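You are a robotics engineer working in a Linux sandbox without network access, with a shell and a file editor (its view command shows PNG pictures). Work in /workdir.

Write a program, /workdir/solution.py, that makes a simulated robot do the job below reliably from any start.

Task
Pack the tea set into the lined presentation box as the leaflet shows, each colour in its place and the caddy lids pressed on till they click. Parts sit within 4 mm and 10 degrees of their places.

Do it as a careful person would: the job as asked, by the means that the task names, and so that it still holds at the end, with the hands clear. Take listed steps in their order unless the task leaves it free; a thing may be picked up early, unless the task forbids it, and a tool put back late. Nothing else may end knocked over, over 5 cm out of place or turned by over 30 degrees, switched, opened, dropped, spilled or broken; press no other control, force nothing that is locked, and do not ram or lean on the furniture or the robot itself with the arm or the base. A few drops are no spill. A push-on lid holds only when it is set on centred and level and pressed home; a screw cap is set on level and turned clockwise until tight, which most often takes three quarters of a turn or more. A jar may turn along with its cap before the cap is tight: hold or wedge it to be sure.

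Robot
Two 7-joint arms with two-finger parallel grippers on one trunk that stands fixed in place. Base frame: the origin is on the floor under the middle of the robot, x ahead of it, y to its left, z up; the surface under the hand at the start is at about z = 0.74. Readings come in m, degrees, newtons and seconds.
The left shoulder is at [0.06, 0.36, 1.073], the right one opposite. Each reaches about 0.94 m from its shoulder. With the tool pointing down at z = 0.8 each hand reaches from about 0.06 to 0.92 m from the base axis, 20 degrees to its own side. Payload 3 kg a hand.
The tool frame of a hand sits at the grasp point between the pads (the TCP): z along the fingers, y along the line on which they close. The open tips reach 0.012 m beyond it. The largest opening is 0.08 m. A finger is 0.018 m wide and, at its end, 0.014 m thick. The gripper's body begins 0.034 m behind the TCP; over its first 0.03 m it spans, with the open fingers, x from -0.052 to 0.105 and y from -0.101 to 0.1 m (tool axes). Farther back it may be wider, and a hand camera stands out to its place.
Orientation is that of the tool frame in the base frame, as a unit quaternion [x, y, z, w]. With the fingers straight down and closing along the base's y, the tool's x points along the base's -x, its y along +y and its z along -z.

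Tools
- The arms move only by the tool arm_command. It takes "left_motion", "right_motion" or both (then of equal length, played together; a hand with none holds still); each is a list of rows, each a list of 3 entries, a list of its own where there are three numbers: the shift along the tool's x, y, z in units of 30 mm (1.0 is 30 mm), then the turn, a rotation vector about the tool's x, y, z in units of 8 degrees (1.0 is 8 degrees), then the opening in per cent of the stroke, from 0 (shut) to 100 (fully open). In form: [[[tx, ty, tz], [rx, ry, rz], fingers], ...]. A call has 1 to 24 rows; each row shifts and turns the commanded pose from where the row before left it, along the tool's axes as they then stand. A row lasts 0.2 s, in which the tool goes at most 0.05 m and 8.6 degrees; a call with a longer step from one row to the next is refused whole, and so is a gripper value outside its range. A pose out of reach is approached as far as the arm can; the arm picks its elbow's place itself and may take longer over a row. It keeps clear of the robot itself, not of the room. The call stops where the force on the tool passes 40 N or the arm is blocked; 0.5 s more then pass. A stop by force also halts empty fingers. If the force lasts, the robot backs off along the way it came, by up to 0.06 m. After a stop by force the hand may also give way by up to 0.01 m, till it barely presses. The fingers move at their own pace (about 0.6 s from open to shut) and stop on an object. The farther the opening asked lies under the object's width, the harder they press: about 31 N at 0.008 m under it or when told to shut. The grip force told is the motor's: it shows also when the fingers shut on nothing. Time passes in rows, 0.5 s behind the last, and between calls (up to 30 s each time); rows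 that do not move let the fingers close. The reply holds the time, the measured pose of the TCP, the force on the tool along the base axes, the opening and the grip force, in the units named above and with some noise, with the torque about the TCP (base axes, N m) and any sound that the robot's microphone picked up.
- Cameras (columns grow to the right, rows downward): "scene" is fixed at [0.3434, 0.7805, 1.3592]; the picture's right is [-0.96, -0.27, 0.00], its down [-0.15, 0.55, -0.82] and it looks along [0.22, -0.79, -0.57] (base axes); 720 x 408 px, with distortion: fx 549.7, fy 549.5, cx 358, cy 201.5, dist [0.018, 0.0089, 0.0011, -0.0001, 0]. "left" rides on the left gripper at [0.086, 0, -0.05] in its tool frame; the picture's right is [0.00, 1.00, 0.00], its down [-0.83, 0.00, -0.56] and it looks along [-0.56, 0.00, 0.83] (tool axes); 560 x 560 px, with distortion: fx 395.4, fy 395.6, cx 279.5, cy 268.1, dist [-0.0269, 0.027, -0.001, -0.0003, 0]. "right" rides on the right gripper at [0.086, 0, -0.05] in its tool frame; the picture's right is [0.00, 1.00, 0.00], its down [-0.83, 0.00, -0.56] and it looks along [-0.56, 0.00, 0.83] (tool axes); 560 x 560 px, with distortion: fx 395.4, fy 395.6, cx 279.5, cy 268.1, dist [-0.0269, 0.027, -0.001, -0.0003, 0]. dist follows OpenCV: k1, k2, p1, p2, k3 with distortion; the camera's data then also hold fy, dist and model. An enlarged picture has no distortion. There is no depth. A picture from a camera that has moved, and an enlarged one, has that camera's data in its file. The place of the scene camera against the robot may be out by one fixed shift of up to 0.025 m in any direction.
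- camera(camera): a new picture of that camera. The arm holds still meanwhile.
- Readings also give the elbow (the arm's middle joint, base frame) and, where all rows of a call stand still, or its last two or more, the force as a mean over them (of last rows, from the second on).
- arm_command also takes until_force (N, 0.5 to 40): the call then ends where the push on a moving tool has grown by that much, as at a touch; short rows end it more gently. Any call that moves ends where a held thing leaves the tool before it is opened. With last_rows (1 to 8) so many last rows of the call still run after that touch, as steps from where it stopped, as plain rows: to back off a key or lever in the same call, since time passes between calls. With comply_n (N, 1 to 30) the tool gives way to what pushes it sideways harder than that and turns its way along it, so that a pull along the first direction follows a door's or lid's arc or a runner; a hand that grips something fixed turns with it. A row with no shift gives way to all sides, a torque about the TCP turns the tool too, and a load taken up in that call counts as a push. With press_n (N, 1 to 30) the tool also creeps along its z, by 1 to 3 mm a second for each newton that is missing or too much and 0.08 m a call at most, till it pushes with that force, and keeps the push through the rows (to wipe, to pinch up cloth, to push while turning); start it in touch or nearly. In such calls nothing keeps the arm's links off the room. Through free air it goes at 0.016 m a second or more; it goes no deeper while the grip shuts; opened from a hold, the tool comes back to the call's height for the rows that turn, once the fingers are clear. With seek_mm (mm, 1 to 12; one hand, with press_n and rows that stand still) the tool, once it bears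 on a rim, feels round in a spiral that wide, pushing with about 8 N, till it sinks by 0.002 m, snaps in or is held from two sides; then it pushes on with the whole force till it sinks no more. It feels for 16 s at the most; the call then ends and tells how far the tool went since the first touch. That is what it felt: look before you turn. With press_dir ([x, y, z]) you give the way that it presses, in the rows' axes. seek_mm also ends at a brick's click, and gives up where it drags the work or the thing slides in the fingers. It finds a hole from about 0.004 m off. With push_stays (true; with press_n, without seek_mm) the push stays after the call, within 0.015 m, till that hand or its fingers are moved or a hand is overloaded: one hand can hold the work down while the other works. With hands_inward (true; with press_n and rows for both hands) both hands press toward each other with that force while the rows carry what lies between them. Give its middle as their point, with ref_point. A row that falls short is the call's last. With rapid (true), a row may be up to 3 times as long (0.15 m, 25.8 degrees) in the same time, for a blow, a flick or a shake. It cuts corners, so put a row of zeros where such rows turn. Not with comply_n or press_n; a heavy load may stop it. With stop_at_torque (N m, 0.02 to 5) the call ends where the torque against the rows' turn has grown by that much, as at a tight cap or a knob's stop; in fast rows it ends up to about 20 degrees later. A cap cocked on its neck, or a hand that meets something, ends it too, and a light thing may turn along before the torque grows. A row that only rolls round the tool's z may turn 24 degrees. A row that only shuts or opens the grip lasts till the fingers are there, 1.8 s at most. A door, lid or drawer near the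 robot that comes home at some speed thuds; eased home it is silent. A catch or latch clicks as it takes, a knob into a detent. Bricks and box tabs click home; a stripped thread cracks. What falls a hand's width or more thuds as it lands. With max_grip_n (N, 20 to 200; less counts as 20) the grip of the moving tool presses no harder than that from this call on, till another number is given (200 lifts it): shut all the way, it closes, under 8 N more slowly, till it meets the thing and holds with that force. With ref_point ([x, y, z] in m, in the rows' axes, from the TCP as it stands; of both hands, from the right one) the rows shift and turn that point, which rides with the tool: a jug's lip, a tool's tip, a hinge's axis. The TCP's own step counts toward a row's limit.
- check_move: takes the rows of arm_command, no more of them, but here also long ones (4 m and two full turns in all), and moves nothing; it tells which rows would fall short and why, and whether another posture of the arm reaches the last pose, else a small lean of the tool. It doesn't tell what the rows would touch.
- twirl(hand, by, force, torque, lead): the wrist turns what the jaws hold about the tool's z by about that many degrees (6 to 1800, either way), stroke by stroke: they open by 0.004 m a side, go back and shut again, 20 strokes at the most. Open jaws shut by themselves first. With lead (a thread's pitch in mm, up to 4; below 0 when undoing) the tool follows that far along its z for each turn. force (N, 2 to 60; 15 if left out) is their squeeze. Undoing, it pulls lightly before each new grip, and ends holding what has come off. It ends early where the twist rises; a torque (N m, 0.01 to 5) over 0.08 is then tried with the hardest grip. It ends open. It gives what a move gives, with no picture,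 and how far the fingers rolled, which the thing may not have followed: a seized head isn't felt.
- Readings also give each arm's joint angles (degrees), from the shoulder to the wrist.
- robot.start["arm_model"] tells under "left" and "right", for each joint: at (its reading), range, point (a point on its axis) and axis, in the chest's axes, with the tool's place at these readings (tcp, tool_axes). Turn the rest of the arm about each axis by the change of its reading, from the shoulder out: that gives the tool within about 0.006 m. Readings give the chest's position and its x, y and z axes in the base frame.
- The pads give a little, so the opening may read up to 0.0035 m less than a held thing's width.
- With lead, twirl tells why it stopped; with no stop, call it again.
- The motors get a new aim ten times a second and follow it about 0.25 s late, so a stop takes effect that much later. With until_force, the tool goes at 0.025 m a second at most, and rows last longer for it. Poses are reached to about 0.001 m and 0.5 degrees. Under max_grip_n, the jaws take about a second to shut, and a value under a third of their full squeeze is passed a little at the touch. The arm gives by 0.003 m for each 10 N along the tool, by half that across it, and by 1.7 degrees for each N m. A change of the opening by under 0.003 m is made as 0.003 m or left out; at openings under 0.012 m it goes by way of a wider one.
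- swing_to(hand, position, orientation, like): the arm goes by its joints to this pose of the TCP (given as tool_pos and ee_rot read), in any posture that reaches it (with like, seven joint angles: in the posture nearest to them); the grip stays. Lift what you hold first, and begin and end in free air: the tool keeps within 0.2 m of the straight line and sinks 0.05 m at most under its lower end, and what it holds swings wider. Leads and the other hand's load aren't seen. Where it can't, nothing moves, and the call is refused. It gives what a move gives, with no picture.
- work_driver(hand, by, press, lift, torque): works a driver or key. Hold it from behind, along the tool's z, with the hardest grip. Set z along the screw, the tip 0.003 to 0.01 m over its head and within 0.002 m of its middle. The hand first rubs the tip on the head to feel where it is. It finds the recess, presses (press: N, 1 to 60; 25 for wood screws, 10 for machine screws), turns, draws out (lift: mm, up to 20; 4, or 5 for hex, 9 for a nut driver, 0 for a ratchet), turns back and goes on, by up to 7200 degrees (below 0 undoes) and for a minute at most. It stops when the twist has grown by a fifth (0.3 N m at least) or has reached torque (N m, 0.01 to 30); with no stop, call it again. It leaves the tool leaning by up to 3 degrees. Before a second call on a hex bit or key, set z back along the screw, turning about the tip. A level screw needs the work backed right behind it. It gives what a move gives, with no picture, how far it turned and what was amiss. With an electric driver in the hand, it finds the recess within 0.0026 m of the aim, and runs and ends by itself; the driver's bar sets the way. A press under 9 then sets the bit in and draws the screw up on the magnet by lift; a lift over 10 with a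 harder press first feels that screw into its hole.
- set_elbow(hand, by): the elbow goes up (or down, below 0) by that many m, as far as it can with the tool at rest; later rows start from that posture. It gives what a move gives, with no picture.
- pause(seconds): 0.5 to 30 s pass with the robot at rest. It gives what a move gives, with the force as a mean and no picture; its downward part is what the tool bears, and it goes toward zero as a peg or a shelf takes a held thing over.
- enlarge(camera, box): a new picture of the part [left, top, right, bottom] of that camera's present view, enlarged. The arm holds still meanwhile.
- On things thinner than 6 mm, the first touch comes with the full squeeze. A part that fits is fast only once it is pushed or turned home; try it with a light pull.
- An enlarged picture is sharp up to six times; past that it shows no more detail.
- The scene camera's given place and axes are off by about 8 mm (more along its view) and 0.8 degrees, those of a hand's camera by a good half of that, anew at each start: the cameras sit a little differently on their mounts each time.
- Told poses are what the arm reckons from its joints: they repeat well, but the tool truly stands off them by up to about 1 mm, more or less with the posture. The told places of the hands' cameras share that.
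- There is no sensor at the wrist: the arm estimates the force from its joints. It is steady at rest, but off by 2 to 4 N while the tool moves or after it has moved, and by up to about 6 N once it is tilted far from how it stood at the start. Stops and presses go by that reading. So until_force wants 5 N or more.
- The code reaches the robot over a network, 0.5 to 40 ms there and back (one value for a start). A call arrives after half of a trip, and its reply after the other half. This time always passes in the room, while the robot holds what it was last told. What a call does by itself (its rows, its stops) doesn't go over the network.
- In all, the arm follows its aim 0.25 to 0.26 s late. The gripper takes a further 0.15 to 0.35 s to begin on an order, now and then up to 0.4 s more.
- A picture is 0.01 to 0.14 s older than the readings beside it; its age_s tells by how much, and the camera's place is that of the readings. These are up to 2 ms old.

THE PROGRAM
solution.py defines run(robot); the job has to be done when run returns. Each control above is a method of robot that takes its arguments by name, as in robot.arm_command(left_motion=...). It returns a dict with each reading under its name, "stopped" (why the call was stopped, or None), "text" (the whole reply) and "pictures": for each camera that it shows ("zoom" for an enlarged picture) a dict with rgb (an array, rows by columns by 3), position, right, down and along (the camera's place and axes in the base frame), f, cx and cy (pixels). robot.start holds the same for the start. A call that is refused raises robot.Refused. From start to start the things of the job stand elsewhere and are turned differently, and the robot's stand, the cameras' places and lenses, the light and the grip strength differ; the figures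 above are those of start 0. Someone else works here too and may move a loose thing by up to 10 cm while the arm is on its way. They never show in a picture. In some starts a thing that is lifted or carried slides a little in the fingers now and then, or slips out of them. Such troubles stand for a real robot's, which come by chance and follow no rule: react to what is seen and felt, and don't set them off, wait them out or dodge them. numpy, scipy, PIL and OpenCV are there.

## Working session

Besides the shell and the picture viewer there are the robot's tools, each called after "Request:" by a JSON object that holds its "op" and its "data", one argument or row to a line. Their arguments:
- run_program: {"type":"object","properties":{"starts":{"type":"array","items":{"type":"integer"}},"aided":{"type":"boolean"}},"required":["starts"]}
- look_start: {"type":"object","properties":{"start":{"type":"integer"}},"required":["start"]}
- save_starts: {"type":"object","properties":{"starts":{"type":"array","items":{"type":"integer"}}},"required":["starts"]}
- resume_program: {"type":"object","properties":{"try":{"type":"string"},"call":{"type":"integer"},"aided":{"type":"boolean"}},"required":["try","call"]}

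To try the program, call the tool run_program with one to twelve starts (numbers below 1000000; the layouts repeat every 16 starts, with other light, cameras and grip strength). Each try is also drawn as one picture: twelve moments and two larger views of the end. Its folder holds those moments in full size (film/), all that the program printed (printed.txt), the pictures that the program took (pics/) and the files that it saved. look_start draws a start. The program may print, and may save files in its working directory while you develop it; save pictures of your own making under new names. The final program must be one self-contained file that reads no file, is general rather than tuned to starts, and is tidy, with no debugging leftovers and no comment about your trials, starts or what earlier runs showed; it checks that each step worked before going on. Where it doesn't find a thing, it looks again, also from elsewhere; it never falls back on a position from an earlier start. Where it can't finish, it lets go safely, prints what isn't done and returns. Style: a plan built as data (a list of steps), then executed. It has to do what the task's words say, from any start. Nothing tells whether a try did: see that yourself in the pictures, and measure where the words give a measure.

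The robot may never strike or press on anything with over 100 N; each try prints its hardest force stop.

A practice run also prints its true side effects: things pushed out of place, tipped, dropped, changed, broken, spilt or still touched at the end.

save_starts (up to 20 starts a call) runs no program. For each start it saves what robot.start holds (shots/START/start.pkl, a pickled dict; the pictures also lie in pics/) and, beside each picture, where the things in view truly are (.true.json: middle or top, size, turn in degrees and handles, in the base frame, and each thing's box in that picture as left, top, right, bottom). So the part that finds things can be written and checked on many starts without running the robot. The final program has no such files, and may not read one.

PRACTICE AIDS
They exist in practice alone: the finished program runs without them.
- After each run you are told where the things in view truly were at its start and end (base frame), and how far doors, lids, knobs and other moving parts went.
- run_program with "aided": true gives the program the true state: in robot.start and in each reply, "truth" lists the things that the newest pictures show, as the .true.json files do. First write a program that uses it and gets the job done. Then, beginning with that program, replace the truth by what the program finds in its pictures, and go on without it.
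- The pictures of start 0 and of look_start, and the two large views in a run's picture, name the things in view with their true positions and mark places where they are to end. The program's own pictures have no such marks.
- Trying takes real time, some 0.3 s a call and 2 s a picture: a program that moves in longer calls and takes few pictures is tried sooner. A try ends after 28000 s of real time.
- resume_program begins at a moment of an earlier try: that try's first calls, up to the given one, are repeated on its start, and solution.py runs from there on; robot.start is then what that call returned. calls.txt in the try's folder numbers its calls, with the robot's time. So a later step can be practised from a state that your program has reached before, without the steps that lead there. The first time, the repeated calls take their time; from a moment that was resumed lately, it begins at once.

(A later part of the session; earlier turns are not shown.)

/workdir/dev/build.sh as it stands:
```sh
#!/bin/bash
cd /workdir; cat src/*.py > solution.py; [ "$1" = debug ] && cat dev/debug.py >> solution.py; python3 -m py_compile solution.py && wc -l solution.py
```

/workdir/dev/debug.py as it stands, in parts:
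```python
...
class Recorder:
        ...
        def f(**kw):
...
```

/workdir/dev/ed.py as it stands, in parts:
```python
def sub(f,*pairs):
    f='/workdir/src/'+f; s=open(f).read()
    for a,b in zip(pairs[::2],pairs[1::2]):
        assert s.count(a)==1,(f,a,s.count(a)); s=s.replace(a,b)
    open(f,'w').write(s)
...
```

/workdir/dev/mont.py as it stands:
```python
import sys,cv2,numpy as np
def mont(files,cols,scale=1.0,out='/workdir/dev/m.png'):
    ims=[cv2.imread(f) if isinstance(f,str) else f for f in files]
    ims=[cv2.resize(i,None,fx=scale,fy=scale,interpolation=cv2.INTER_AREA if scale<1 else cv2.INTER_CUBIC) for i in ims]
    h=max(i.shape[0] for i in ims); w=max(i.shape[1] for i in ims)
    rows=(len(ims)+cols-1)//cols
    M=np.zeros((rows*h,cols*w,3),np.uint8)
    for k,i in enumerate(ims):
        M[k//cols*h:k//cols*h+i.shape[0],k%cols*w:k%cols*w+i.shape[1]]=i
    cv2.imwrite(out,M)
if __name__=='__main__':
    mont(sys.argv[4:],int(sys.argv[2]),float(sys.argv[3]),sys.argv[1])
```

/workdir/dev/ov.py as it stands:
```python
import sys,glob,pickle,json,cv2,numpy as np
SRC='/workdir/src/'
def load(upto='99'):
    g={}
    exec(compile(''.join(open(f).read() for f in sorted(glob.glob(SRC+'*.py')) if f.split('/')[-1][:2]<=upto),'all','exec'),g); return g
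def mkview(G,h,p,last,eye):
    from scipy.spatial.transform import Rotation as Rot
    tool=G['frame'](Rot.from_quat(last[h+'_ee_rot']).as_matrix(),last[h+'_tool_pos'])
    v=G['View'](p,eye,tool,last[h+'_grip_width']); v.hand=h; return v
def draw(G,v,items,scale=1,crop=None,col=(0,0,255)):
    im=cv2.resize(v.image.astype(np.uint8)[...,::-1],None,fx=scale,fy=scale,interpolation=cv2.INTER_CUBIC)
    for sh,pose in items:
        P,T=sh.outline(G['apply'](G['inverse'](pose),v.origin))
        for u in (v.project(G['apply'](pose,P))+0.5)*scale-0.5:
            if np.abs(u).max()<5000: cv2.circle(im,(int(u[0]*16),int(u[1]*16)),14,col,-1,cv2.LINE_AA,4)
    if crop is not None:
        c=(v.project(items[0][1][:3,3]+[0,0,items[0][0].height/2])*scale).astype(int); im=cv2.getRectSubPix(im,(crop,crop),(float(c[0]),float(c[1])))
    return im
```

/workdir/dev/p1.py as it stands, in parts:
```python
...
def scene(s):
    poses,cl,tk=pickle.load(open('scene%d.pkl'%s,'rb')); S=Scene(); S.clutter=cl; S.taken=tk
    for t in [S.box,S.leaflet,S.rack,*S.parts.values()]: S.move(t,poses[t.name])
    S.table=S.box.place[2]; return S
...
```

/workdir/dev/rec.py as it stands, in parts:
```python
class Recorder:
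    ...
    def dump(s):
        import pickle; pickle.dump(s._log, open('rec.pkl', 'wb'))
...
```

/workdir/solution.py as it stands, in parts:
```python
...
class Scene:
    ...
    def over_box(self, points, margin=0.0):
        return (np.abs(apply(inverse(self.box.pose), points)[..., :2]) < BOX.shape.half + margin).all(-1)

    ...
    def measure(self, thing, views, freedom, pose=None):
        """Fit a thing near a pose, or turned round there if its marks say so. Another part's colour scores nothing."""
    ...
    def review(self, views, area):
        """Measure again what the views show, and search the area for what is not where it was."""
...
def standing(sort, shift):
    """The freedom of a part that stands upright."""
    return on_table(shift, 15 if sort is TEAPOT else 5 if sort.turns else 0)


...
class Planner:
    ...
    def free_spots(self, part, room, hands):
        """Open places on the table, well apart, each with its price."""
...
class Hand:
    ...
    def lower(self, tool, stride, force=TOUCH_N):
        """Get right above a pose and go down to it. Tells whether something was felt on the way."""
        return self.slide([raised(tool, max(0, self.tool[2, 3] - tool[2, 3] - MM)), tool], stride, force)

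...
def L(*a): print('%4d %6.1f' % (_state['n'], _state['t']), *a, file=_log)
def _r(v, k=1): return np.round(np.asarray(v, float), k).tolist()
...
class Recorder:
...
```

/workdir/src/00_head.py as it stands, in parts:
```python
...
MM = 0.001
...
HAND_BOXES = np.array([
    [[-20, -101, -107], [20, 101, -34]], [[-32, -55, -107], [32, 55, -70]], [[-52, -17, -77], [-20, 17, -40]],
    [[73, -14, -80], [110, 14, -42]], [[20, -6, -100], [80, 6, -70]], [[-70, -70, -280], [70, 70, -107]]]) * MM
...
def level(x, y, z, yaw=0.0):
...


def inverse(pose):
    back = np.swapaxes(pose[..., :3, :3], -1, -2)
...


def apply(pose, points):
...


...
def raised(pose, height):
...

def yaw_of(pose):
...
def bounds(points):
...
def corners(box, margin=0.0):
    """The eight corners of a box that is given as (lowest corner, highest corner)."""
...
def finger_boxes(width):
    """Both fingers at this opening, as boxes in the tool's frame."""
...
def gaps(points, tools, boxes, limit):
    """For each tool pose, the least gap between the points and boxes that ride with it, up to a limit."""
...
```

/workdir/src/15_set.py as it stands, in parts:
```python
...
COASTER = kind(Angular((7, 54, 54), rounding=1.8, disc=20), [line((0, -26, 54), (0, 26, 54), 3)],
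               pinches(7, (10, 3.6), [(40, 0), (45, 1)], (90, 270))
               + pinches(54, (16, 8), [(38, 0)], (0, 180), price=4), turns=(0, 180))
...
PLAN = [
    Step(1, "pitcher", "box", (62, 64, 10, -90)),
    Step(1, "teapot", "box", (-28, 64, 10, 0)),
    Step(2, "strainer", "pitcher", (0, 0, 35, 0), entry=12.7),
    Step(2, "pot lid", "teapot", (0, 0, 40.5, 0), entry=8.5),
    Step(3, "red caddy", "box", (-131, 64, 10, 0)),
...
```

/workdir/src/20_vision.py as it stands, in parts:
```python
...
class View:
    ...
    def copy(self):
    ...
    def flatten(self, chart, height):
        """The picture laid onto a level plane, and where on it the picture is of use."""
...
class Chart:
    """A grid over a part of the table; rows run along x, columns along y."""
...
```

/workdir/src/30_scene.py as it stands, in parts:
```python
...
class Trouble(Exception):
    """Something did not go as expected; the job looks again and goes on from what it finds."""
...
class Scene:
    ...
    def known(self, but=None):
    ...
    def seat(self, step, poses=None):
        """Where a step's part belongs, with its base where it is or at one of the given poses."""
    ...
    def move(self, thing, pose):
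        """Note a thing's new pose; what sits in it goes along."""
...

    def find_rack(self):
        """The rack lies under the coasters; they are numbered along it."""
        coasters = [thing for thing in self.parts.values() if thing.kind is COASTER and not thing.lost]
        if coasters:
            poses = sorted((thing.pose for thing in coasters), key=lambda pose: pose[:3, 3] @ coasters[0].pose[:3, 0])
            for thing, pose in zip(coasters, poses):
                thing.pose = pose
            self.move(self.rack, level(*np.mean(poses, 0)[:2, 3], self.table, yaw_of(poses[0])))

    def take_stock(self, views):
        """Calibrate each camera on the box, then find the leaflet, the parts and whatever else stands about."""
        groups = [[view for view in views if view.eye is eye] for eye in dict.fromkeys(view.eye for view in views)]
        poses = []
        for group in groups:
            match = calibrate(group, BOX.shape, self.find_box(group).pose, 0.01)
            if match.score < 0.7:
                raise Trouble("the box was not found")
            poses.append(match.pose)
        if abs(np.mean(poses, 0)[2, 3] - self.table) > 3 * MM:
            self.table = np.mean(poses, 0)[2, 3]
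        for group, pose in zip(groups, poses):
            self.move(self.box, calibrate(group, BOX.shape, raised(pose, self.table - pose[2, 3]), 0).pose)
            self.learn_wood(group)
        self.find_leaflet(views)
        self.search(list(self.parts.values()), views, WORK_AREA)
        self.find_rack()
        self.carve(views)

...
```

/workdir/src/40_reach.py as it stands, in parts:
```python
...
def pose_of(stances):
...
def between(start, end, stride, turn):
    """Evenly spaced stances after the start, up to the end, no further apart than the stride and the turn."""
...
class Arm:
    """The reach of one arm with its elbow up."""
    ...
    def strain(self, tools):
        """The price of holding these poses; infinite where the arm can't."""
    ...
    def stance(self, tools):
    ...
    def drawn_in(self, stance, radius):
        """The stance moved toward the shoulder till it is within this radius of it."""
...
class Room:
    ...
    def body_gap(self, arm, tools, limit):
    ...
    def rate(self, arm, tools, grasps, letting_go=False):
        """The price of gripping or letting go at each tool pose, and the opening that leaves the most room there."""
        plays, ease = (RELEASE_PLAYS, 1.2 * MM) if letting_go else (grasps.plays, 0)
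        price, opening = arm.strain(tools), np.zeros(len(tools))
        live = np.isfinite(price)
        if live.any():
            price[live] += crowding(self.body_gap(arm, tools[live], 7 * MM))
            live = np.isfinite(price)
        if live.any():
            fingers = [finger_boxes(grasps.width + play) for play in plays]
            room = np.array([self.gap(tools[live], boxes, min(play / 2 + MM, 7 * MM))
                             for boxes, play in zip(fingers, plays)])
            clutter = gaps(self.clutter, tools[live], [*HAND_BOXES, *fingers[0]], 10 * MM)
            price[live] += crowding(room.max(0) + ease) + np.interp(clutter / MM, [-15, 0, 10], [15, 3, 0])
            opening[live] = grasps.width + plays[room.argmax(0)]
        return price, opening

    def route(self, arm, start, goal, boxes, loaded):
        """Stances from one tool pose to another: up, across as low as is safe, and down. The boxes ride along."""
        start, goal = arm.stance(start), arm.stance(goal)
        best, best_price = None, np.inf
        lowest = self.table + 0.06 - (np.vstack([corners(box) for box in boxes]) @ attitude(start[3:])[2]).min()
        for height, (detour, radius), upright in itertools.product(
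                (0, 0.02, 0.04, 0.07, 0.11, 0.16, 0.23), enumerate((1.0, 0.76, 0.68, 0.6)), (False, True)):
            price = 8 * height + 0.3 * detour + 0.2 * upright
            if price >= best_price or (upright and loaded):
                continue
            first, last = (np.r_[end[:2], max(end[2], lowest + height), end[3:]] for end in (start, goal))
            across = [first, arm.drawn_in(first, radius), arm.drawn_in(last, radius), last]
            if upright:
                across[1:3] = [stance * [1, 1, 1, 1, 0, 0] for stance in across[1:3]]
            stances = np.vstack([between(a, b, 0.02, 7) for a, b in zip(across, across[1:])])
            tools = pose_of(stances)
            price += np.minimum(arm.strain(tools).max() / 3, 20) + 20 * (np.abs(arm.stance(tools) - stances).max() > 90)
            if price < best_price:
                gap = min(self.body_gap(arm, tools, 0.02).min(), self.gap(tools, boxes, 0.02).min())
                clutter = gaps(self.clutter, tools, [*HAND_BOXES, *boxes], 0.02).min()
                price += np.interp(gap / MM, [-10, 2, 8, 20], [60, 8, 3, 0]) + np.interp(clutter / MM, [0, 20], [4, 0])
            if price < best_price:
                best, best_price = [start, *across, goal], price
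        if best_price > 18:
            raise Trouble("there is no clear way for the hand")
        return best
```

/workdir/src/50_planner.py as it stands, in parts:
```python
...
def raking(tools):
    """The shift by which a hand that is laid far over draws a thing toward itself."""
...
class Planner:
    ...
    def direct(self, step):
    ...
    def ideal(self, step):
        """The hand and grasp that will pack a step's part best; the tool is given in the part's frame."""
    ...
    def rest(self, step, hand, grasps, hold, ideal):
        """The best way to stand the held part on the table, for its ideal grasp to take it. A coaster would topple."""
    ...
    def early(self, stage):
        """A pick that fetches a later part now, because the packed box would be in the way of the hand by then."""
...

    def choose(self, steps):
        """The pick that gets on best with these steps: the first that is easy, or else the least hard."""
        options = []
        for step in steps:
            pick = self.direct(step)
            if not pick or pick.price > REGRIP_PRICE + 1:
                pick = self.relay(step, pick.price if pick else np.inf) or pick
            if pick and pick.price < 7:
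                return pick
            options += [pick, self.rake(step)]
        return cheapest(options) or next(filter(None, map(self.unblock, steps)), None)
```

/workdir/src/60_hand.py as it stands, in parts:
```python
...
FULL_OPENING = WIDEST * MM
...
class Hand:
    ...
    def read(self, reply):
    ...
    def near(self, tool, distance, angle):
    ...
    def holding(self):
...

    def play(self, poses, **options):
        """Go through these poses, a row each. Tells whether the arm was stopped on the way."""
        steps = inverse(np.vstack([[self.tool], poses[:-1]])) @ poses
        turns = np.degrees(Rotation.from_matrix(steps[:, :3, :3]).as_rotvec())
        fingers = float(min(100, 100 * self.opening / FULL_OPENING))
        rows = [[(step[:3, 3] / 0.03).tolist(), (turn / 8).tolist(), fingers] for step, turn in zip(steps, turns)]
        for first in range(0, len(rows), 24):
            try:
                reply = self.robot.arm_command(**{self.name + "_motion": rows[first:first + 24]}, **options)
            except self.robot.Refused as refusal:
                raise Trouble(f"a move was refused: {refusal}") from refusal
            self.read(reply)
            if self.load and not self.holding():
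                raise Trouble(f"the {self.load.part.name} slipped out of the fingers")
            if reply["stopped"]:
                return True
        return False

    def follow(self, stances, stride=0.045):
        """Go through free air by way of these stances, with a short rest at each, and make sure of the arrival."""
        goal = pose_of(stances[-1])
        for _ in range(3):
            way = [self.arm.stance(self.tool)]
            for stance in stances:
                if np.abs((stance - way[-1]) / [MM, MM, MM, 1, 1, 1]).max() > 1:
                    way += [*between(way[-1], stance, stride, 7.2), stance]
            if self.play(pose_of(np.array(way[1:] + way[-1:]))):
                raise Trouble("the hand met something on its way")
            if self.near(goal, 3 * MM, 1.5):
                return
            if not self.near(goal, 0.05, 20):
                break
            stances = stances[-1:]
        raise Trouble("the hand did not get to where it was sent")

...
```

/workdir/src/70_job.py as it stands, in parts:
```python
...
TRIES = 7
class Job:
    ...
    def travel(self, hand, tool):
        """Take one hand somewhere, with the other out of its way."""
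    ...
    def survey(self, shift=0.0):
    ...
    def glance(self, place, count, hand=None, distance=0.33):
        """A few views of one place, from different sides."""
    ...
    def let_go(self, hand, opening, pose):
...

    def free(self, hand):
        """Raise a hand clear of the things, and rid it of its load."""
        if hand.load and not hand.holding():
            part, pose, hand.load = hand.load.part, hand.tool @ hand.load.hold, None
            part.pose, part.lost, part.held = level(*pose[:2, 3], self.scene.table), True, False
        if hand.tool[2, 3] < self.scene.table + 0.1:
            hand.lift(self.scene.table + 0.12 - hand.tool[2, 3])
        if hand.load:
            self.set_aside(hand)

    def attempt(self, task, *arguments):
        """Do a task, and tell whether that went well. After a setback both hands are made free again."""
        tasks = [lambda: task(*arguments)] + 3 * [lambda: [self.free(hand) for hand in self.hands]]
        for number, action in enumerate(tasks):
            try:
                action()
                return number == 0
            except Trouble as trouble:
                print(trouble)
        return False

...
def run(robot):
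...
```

```bash
cd /workdir/dev; cat ed.py; cat > e1.py <<'E'
from ed import *
between('40_reach.py', '    def route(self, arm, start', None, '''    def route(self, arm, start, goal, boxes, loaded):
        """Stances from one tool pose to another: up, across as low as is safe, and down. The boxes ride along."""
        leeway = min(0, gaps(self.clutter, np.array([start, goal]), [*HAND_BOXES, *boxes], MM).min())
        lowest = self.table + 0.06 - (np.vstack([corners(box) for box in boxes]) @ start[2, :3]).min()
        start, goal = arm.stance(start), arm.stance(goal)
        best, best_price = None, 18
        for price, across in crossings(arm, start, goal, lowest, loaded):
            if price >= best_price:
                continue
            stances = np.vstack([across[0]] + [between(a, b, 0.02, 7) for a, b in zip(across, across[1:])])
            tools = pose_of(stances)
            price += arm.strain(tools[np.linalg.norm(stances[:, :3] - start[:3], axis=1) > 0.01]).max(initial=0) / 3
            price += 20 * (np.abs(arm.stance(tools) - stances).max() > 90)
            if price < best_price:
                clutter = gaps(self.clutter, tools, [*HAND_BOXES, *boxes], 0.02).min() - leeway
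                price += np.interp(clutter / MM, [-3, 0, 8, 20], [20, 7, 2.5, 0])
            if price < best_price:
                gap = min(self.body_gap(arm, tools, 0.02).min(), self.gap(tools, boxes, 0.02).min())
                price += np.interp(gap / MM, [-3, 2, 8, 20], [20, 8, 3, 0])
            if price < best_price:
                best, best_price = [start, *across, goal], price
        if best is None:
            raise Trouble("there is no clear way for the hand")
        return best


def crossings(arm, start, goal, lowest, loaded):
    """Ways across from above one stance to above another, each with its price: plain ones, then random detours."""
    def above(end, height):
        return np.r_[end[:2], max(end[2], lowest + height), end[3:]]

    for height, (detour, radius), upright in itertools.product(
            (0, 0.02, 0.04, 0.07, 0.11, 0.16, 0.23), enumerate((1.0, 0.76, 0.68, 0.6)), range(2 - loaded)):
        first, last = above(start, height), above(goal, height)
        inner = [arm.drawn_in(end, radius) * ([1, 1, 1, 1, 0, 0] if upright else 1) for end in (first, last)]
        yield 8 * height + 0.3 * detour + 0.2 * upright, [first, *inner, last]
    chance = np.random.default_rng(0)
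    for _ in range(600):
        ends = np.array([above(end, chance.uniform(-0.04, 0.09)) for end in (start, goal)])
        shifts = chance.normal(size=(2, 6)) * chance.uniform(size=(2, 1)) * [0.12, 0.12, 0.08, 25, 0, 0]
        shifts[:, 2] = np.abs(shifts[:, 2])
        yield 1.5 + 4 * np.linalg.norm(shifts[:, :3], axis=1).sum(), [ends[0], *(ends + shifts), ends[1]]


''')
sub('40_reach.py', '''np.interp(clutter / MM, [-15, 0, 10], [15, 3, 0])''', '''np.interp(clutter / MM, [-5, 0, 10], [10, 3, 0], np.inf)''')
sub('50_planner.py', '''    def choose(self, steps):
        """The pick that gets on best with these steps: the first that is easy, or else the least hard."""
        options = []
''', '''    def deal(self, steps):
        """Share parts that are all alike out among their steps, so that each gets a seat that suits its grasp."""
        picks = [[self.direct(step._replace(part=other.part)) for other in steps] for step in steps]
        prices = [[pick.price if pick else 99 for pick in row] for row in picks]
        poses = [self.scene[step.part].pose for step in steps]
        for step, k in zip(steps, linear_sum_assignment(prices)[1]):
            self.scene[step.part].pose = poses[k]

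    def choose(self, steps):
        """The pick that gets on best with these steps: the first that is easy, or else the least hard."""
        if len(coasters := [step for step in steps if self.scene[step.part].kind is COASTER]) > 1:
            self.deal(coasters)
        options = []
''')
between('30_scene.py', '    def find_rack(self):', '    def take_stock', '''    def find_rack(self):
        """The rack lies under the coasters."""
        poses = [thing.pose for thing in self.known() if thing.kind is COASTER]
        if poses:
            self.move(self.rack, level(*np.mean(poses, 0)[:2, 3], self.table, yaw_of(poses[0])))

''')
between('60_hand.py', '    def play(self, poses', '    def follow', '''    def play(self, poses, **options):
        """Go through these poses, a row each, while they are in reach. Tells whether the arm was stopped on the way."""
        fingers = 0.0 if self.load else float(min(100, 100 * self.opening / FULL_OPENING))
        for batch in np.split(poses, range(24, len(poses), 24)):
            steps = inverse(np.vstack([[self.tool], batch[:-1]])) @ batch
            turns = np.degrees(Rotation.from_matrix(steps[:, :3, :3]).as_rotvec())
            rows = [[(step[:3, 3] / 0.03).tolist(), (turn / 8).tolist(), fingers] for step, turn in zip(steps, turns)]
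            try:
                reply = self.robot.arm_command(**{self.name + "_motion": rows}, **options)
            except self.robot.Refused as refusal:
                raise Trouble(f"a move was refused: {refusal}") from refusal
            self.read(reply)
            if self.load and not self.holding():
                raise Trouble(f"the {self.load.part.name} slipped out of the fingers")
            if reply["stopped"] or not self.near(batch[-1], 4.5 * MM, 1.3 + 90 * bool(options)):
                break
        return bool(reply["stopped"])

''')
E
tail -c 300 ../src/40_reach.py | od -c | tail -3; grep -h "move n[2-9][0-9]" ../runs/023_start7[0-7]/log.txt | sed 's/.*err \[\([^]]*\)\] \([0-9.]*\)deg.*/\1, \2/' | python3 -c "
import sys,numpy as np
A=np.array([[float(x) for x in l.split(',')] for l in sys.stdin]); d=np.linalg.norm(A[:,:3],axis=1); print(len(A),np.percentile(d,[50,90,99,100]),np.percentile(A[:,3],[50,90,99,100]))"
```

```text
def sub(f,*pairs):
    f='/workdir/src/'+f; s=open(f).read()
    for a,b in zip(pairs[::2],pairs[1::2]):
        assert s.count(a)==1,(f,a,s.count(a)); s=s.replace(a,b)
    open(f,'w').write(s)
def between(f,a,b,new):
    f='/workdir/src/'+f; s=open(f).read(); i=s.index(a); j=s.index(b,i) if b else len(s); open(f,'w').write(s[:i]+new+s[j:])
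0000420   a   n   d   "   )  \n                                   r   e
0000440   t   u   r   n       b   e   s   t  \n  \n  \n
0000454
80 [0.9999875  2.22745308 3.2646094  3.28633535] [0.3 0.5 0.7 0.7]
```

```bash
cd /workdir/dev; python3 - <<'E'
s=open('e1.py').read()
i=s.index("between('60_hand.py'")
s=s[:i]+'''between('60_hand.py', '    def play(self, poses', '    def follow', \'\'\'    def play(self, poses, **options):
        """Go through these poses, a row each, while they are in reach. Tells whether the arm was stopped on the way."""
        steps = inverse(np.vstack([[self.tool], poses[:-1]])) @ poses
        turns = np.degrees(Rotation.from_matrix(steps[:, :3, :3]).as_rotvec())
        fingers = 0.0 if self.load else float(min(100, 100 * self.opening / FULL_OPENING))
        rows = [[(step[:3, 3] / 0.03).tolist(), (turn / 8).tolist(), fingers] for step, turn in zip(steps, turns)]
        for first in range(0, len(rows), 24):
            try:
                reply = self.robot.arm_command(**{self.name + "_motion": rows[first:first + 24]}, **options)
            except self.robot.Refused as refusal:
                raise Trouble(f"a move was refused: {refusal}") from refusal
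            self.read(reply)
            if self.load and not self.holding():
                raise Trouble(f"the {self.load.part.name} slipped out of the fingers")
            if reply["stopped"] or not self.near(poses[:first + 24][-1], 12 * MM, 5):
                break
        return bool(reply["stopped"])

\'\'\')
'''
open('e1.py','w').write(s)
E
python3 e1.py
cat > p3.py <<'E'
"""offline whole-job planner + router on surveyed runs: p3.py verbosity run..."""
from ov import *
import time, t10
G=load('60'); globals().update(G)
class FH(Hand):
    def __init__(s,n):
        s.name=n; sg=1 if n=='left' else -1; s.arm=Arm((0.06,0.36*sg,1.073)); s.home=pose_of(np.array([.38,.47*sg,1.08,0,0,0])); s.tool=s.home; s.load=None
def mk(r):
    S0,V=t10.survey(r); S=Scene(); S.clutter=S0.clutter; S.taken=S0.taken; S.table=S0.table
    for a,b in zip([S.box,S.leaflet,S.rack,*S.parts.values()],[S0.box,S0.leaflet,S0.rack,*S0.parts.values()]):
        if not b.lost: S.move(a,b.pose)
    return S
def simulate(S,verbose):
    H=[FH('left'),FH('right')]; P=Planner(S,H); out=[]; n=0
    def go(h,tool,boxes,loaded,part=None,tag=''):
        room=P.room(part); t=time.time()
        try: r=room.route(h.arm,h.tool,tool,boxes,loaded)
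        except Trouble: h.tool=tool; return ' NOROUTE'+tag
        st=np.vstack([between(a,b,.01,4) for a,b in zip(r,r[1:])]); T=pose_of(st); h.tool=tool
        c=gaps(S.clutter,T,[*HAND_BOXES,*boxes],.02).min(); rnd=np.abs(r[2][2]-r[1][2])>1e-6
        return (' [%s c%.0f%s %.1fs]'%(tag,c*1e3,' RND'*int(rnd),time.time()-t)) if c<.006 or rnd or time.time()-t>2 else ''
    for stage in range(1,7):
        for it in range(16):
            todo=[st for st in PLAN if st.stage==stage and S[st.part].base is None and (st.base=='box' or S[st.base].base is not None)]
            if not todo: break
            t0=time.time(); pk=P.early(stage) or P.choose(todo); dt=time.time()-t0
            if not pk: out.append('  FAIL %s'%[t.part for t in todo]); break
            h=pk.hand; part=S[pk.step.part]; note=''
            for o in H:
                if o is not h and o.tool is not o.home: note+=go(o,o.home,finger_boxes(.06),False,tag='park')
            note+=go(h,raised(pk.tool,.07),finger_boxes(pk.opening),False,tag='to')
            if pk.hold is None: out.append('  RAKE'+note); S.move(part,raking(pk.tool)@part.pose); continue
            h.tool=raised(pk.tool,.03); hold=pk.hold
            put=P.seat(pk.step,h,pk.grasps,hold) if pk.direct else P.rest(pk.step,h,pk.grasps,hold,P.ideal(pk.step))
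            if not put: out.append('  NOPUT %s'%part.name); break
            tool=raised(put.pose,put.drop)@inverse(hold); L=apply(hold,part.shape.skin)
            note+=go(h,raised(tool,.045),[*finger_boxes(pk.grasps.width),bounds(L)],True,part,'carry'); n+=1
            c=gaps(S.clutter,pk.tool[None],[*HAND_BOXES,*finger_boxes(pk.opening)],.03)[0]
            if verbose>1 or pk.price>7.5 or note or c<.004: out.append('  %-11s %s %s %.1f(put %.1f) pick %s w%.0f c%.0f%s%s %.1fs'%(part.name,h.name[0],'seat ' if pk.direct else 'RELAY',pk.price,put.price,h.arm.stance(pk.tool)[3:].round().astype(int),pk.grasps.width*1e3,c*1e3,' rough'*pk.grasps.rough,note,dt))
            h.tool=raised(tool,.07); S.move(part,put.pose)
            if pk.direct: part.base=S[pk.step.base]
    return out,n
if __name__=='__main__':
    for r in sys.argv[2:]:
        S=mk(r); t=time.time(); out,n=simulate(S,int(sys.argv[1])); print(r,'L%d'%(int(r.split('start')[1])%16),'moves',n,'%.0fs'%(time.time()-t)); print('\n'.join(out),flush=True)
E
export OMP_NUM_THREADS=1 OPENBLAS_NUM_THREADS=1
(python3 p3.py 1 023_start68 023_start69 023_start70 023_start71 023_start72 023_start73 023_start74 023_start75 > o1.txt 2>&1 &) ; python3 p3.py 1 023_start76 023_start77 023_start78 023_start83 019_start63 019_start48 019_start49 019_start50 > o2.txt 2>&1; sleep 20; cat o1.txt o2.txt
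```

```text
023_start68 L4 moves 22 29s
  strainer    r RELAY 10.4(put 0.8) pick [180 -27   0] w58 c30 0.5s
  pot lid     l seat  12.8(put 6.6) pick [-189  -33    0] w10 c0 [to c-14 0.1s] [carry c-14 0.1s] 1.2s
  green caddy r seat  6.9(put 3.0) pick [ 30 -14   0] w46 c-0 [to c1 RND 2.1s] [carry c-0 1.0s] 0.8s
  scoop       r seat  10.3(put 6.7) pick [86 21  0] w16 c30 0.9s
023_start69 L5 moves 19 12s
  blue cup    l seat  2.6(put 3.7) pick [-190   -7    0] w48 c10 [to c-8 0.0s] [carry c-8 0.0s] 0.2s
023_start70 L6 moves 19 30s
  scoop       r seat  10.4(put 4.4) pick [161 -14   0] w16 c-1 1.5s
023_start71 L7 moves 20 50s
  scoop       r RELAY 17.3(put 0.9) pick [ 90   0 -16] w16 c30 rough 2.2s
023_start72 L8 moves 20 35s
  scoop       r RELAY 21.5(put 0.5) pick [134 -32   0] w16 c30 rough 1.5s
023_start73 L9 moves 19 11s
  teapot      l seat  1.3(put 3.6) pick [5 0 0] w63 c11 [to c-3 0.1s] [carry c-3 0.0s] 0.5s
023_start74 L10 moves 19 12s
  teapot      l seat  9.0(put 3.5) pick [-28  14   0] w63 c-2 [to c-5 0.2s] [carry c-6 0.1s] 1.0s
023_start76 L12 moves 20 14s
  pink cup    l RELAY 15.3(put 0.3) pick [-148  -27    6] w5 c9 rough [carry c-1 0.1s] 0.5s
023_start77 L13 moves 19 10s
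  teapot      l seat  1.4(put 3.5) pick [-141    0    0] w63 c22 [to c6 0.1s] [carry c6 0.1s] 0.7s
023_start78 L14 moves 20 60s
  white cup   l seat  8.7(put 5.4) pick [-30  21   0] w48 c6 3.7s
  scoop       r RELAY 15.7(put 0.8) pick [ 99   0 -16] w16 c30 rough 2.7s
023_start83 L3 moves 21 17s
  teapot      l RELAY 18.7(put 1.3) pick [-173  -40    5] w63 c28 rough 1.3s
  RAKE
  scoop       r RELAY 12.3(put 0.7) pick [78 14 -8] w16 c18 rough 0.8s
019_start63 L15 moves 19 22s
  scoop       r seat  11.4(put 4.6) pick [186  -7   0] w16 c-2 0.9s
019_start48 L0 moves 22 21s
  strainer    l RELAY 12.6(put 1.0) pick [-180  -27    0] w58 c30 0.6s
  teapot      l seat  2.3(put 3.6) pick [-39   7   0] w63 c10 [to c4 0.1s] [carry c2 0.1s] 0.7s
  scoop       r RELAY 11.5(put 0.6) pick [-92 -33   0] w16 c30 1.4s
019_start49 L1 moves 19 18s
  teapot      l seat  6.4(put 6.2) pick [-185  -14    0] w63 c15 [carry c5 RND 0.2s] 0.8s
019_start50 L2 moves 21 19s
  strainer    r RELAY 11.6(put 0.8) pick [180 -27   0] w58 c30 0.7s
  teapot      l RELAY 9.6(put 2.2) pick [10 21  0] w63 c11 [to c-2 0.1s] [carry c-2 0.1s] 0.9s
```

```bash
cd /workdir/dev; export OMP_NUM_THREADS=1 OPENBLAS_NUM_THREADS=1; python3 - <<'E'
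from t10 import *
from mont import mont
import warnings; warnings.simplefilter('ignore')
ims=[]
for r in ('023_start68','023_start69','023_start74','019_start50'):
    S,V=survey(r); x=(.3,1.06); y=(.0,.56); k=1.75e-3
    ch=Chart((x[0],y[0]),(x[1],y[1]),k); F=[v.flatten(ch,S.table) for v in V if v.hand=='left']; f=np.array([np.where(s[...,None],a,np.nan) for a,s in F])
    im=np.nan_to_num(np.nanmedian(f,0)).astype(np.uint8)[...,::-1].copy()
    for p in S.clutter:
        z=p[2]-S.table
        if z>.03: cv2.circle(im,(int((p[1]-y[0])/k),int((p[0]-x[0])/k)),1,(255,0,0) if z<.07 else (0,255,0) if z<.115 else (0,255,255) if z<.16 else (0,0,255),-1)
    ims.append(im[::-1,::-1].copy())
mont(ims,4,1,'a.png')
E
```

```text
(no output)
```

View /workdir/dev/a.png

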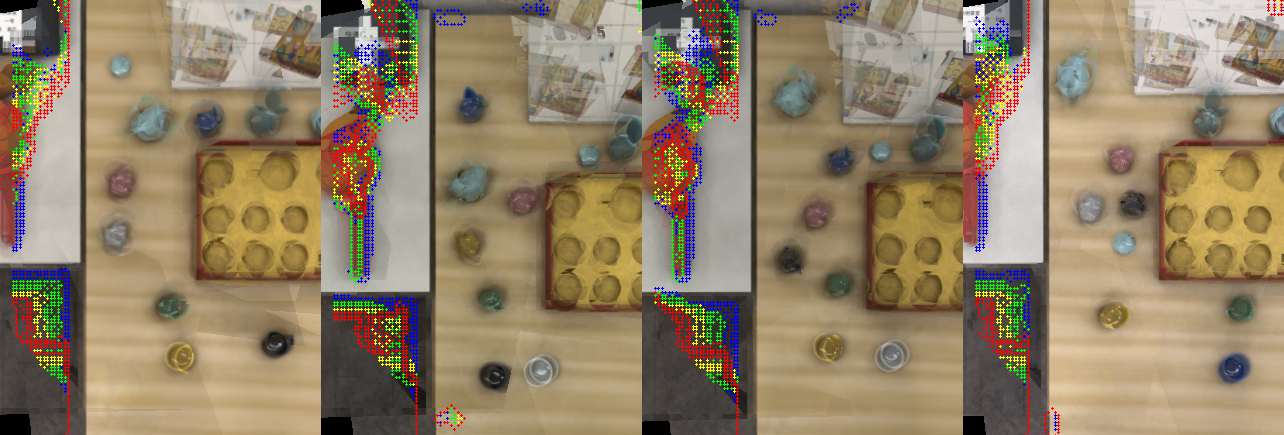

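```bash
cd /workdir/dev; export OMP_NUM_THREADS=1 OPENBLAS_NUM_THREADS=1; python3 - <<'E'
from ed import *
sub('40_reach.py','''        leeway = min(0, gaps(self.clutter, np.array([start, goal]), [*HAND_BOXES, *boxes], MM).min())
        lowest = self.table + 0.06 - (np.vstack([corners(box) for box in boxes]) @ start[2, :3]).min()
''','''        ends, whole = np.array([start, goal]), [*HAND_BOXES, *boxes]
        end_gaps = gaps(self.clutter, ends, whole, 0.02)
        lowest = self.table + 0.06 - (np.vstack([corners(box) for box in boxes]) @ start[2, :3]).min()
''','''            tools = pose_of(stances)
            price += arm.strain(tools[np.linalg.norm(stances[:, :3] - start[:3], axis=1) > 0.01]).max(initial=0) / 3
            price += 20 * (np.abs(arm.stance(tools) - stances).max() > 90)
            if price < best_price:
                clutter = gaps(self.clutter, tools, [*HAND_BOXES, *boxes], 0.02).min() - leeway
''','''            tools, away = pose_of(stances), np.linalg.norm(stances[:, None, :3] - ends[:, :3, 3], axis=2)
            price += arm.strain(tools[away[:, 0] > 0.01]).max(initial=0) / 3
            price += 20 * (np.abs(arm.stance(tools) - stances).max() > 90)
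            if price < best_price:      # near its ends the way can't be clearer of the clutter than they are
                clutter = (gaps(self.clutter, tools, whole, 0.02) - (end_gaps + away / 6).min(1).clip(max=0)).min()
''')
E
(python3 p3.py 1 023_start68 023_start69  023_start73 > o1.txt 2>&1 &) ; python3 p3.py 1 023_start74 023_start76 019_start50 019_start52 > o2.txt 2>&1; sleep 2; cat o1.txt o2.txt
```

```text
023_start68 L4 moves 22 30s
  strainer    r RELAY 10.4(put 0.8) pick [180 -27   0] w58 c30 0.6s
  pot lid     l seat  12.8(put 6.6) pick [-189  -33    0] w10 c0 [to c-14 0.1s] [carry c-14 0.1s] 1.1s
  green caddy r seat  6.9(put 3.0) pick [ 30 -14   0] w46 c-0 [to c1 RND 2.4s] [carry c-0 RND 1.2s] 0.9s
  scoop       r seat  10.3(put 6.7) pick [86 21  0] w16 c30 0.7s
023_start69 L5 moves 19 12s
  blue cup    l seat  2.6(put 3.7) pick [-190   -7    0] w48 c10 [to c-8 0.1s] [carry c-8 0.1s] 0.3s
023_start73 L9 moves 19 16s
  teapot      l seat  1.3(put 3.6) pick [5 0 0] w63 c11 [to c-3 0.1s] [carry c-3 0.1s] 0.7s
023_start74 L10 moves 19 13s
  teapot      l seat  9.0(put 3.5) pick [-28  14   0] w63 c-2 [to c-5 0.1s] [carry c-6 0.1s] 1.0s
023_start76 L12 moves 20 15s
  pink cup    l RELAY 15.3(put 0.3) pick [-148  -27    6] w5 c9 rough [carry c-1 0.1s] 0.6s
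019_start50 L2 moves 21 19s
  strainer    r RELAY 11.6(put 0.8) pick [180 -27   0] w58 c30 0.7s
  teapot      l RELAY 9.6(put 2.2) pick [10 21  0] w63 c11 [to c-2 0.1s] [carry c-2 0.1s] 1.4s
019_start52 L4 moves 23 25s
  strainer    r RELAY 10.3(put 0.8) pick [190 -21   0] w58 c30 0.5s
  pot lid     l RELAY 12.2(put 1.0) pick [-186  -38    0] w10 c2 [to c-11 0.2s] [carry c-11 0.0s] 0.9s
  green caddy r seat  5.8(put 2.8) pick [-70  14   0] w46 c2 [carry c-1 0.1s] 0.8s
  scoop       r seat  10.3(put 6.7) pick [87 21  0] w16 c29 0.8s
```

```bash
cd /workdir/dev; cat > drop.py <<'E'


# ======== dev only: lets parts fall during carries ========
_rng = None; _dropped = {}
_getattr0 = Recorder.__getattr__
def _getattr1(s, name):
    f = _getattr0(s, name)
    if name != 'arm_command': return f
    def g(**kw):
        key = next(k for k in kw if k.endswith('_motion')); rows = kw[key]
        if _state.get('drop') is None or len(kw) > 1: return f(**kw)
        n = _state['drop']
        if n >= len(rows) - 1 and _state['calls'] < 1:
            _state['drop'] = max(0, n - len(rows)); _state['calls'] += 1; return f(**kw)
        _state['drop'] = None; n = min(n, max(0, len(rows) - 3))
        rows = [list(r) for r in rows[:n + 4]]
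        for r in rows[n:]: r[2] = _state['wide']
        f(**{key: rows}); L('@@ DROP', _state['who'])
        return dict(f(**{key: [[[0, 0, 0], [0, 0, 0], 0.0]]}), stopped='dropped')
    return g
Recorder.__getattr__ = _getattr1
_take0 = Job.take
def _take1(job, pick):
    global _rng
    _rng = _rng or np.random.default_rng(int(abs(job.hands[0].robot.start['left_tool_pos'][0]) * 1e4) + SEED)
    _take0(job, pick); name = pick.step.part; h = pick.hand
    if _dropped.setdefault(name, 0) == 0 and pick.direct and WHO(name) and _rng.uniform() < RATE:
        _dropped[name] = 1; _state.update(drop=int(_rng.integers(0, 12)), calls=0, who=name, wide=min(100.0, (h.width + .012) / .0008))
        if _rng.uniform() < TILT:
            _state['drop'] = None; spot, _ = next(job.planner.free_spots(h.load.part, job.planner.room(), [h]))
            if _rng.uniform() < INBOX: spot = job.scene.box.place[:2] + _rng.uniform(-1, 1, 2) * [.08, .14]
            st = h.arm.stance(h.tool); st[:3] = *spot, job.scene.table + .1 + .06 * job.scene.over_box(np.r_[spot, 0]); st[3] = 180 * -h.arm.side + _rng.uniform(-30, 30); st[4:] = -_rng.uniform(40, 65), 0
            job.travel(h, pose_of(st)); _state.update(drop=0, calls=1); h.play(np.array(4 * [h.tool]))
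    elif name in _dropped: _dropped[name] = 1
Job.take = _take1
E
cat > x3.py <<'E'
SEED = 0; RATE = 1.0; TILT = 0.0; INBOX = 0.0; WHO = lambda name: True
_sites = []
def _find(job, part):
    place = part.place.copy(); V = job.glance(place, 3)
    job.scene.review(V, (place[:2] - .17, place[:2] + .17))
    ok = not part.lost and job.scene.measure(part, V, standing(part.kind, MM)).score > 0.78
    L('@@ SITE', part.name, 'UPRIGHT' if ok else 'OTHER', _r(place, 3), 'box' * int(job.scene.over_box(place)))
    if not ok:
        part.lost = True
        V += job.glance(place, 3, distance=.24)
        for st in PLAN:
            if st.part == part.name: job.setbacks[st] = TRIES
    _sites.append(dict(part=part.name, ok=ok, place=place, table=job.scene.table, clutter=job.scene.clutter, taken=job.scene.taken, poses={t.name: (t.pose, t.base and t.base.name) for t in job.scene.known()},
                       views=[(v.index, v.call, v.hand, v.tool, v.width, v.eye.mount, v.eye.wood, None) for v in V]))
    pickle.dump(_sites, open('sites.pkl', 'wb'))
Job.find = _find
Job.inspect = lambda job: None
E
python3 - <<'E'
from ed import *
sub('70_job.py','''        tasks = [lambda: task(*arguments)] + 3 * [lambda: [self.free(hand) for hand in self.hands]]
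''','''        tasks = [lambda: task(*arguments)] + [
            lambda at_once=at_once: [self.free(hand, at_once) for hand in self.hands] for at_once in (0, 0, 1, 1)]
''','''    def free(self, hand):
        """Raise a hand clear of the things, and rid it of its load."""
        if hand.load and not hand.holding():
''','''    def free(self, hand, at_once):
        """Raise a hand clear of the things, and rid it of its load: at once where it is, or else on a free spot."""
        if hand.load and hand.holding() and at_once:
            hand.lower(raised(hand.tool, self.scene.table - hand.tool[2, 3]), 5 * MM)
            self.let_go(hand, hand.width + 8 * MM, hand.tool @ hand.load.hold)
        if hand.load and not hand.holding():
''')
E
./build.sh debug; cat drop.py x3.py >> ../solution.py; python3 -m py_compile ../solution.py
```

```text
2092 solution.py
```

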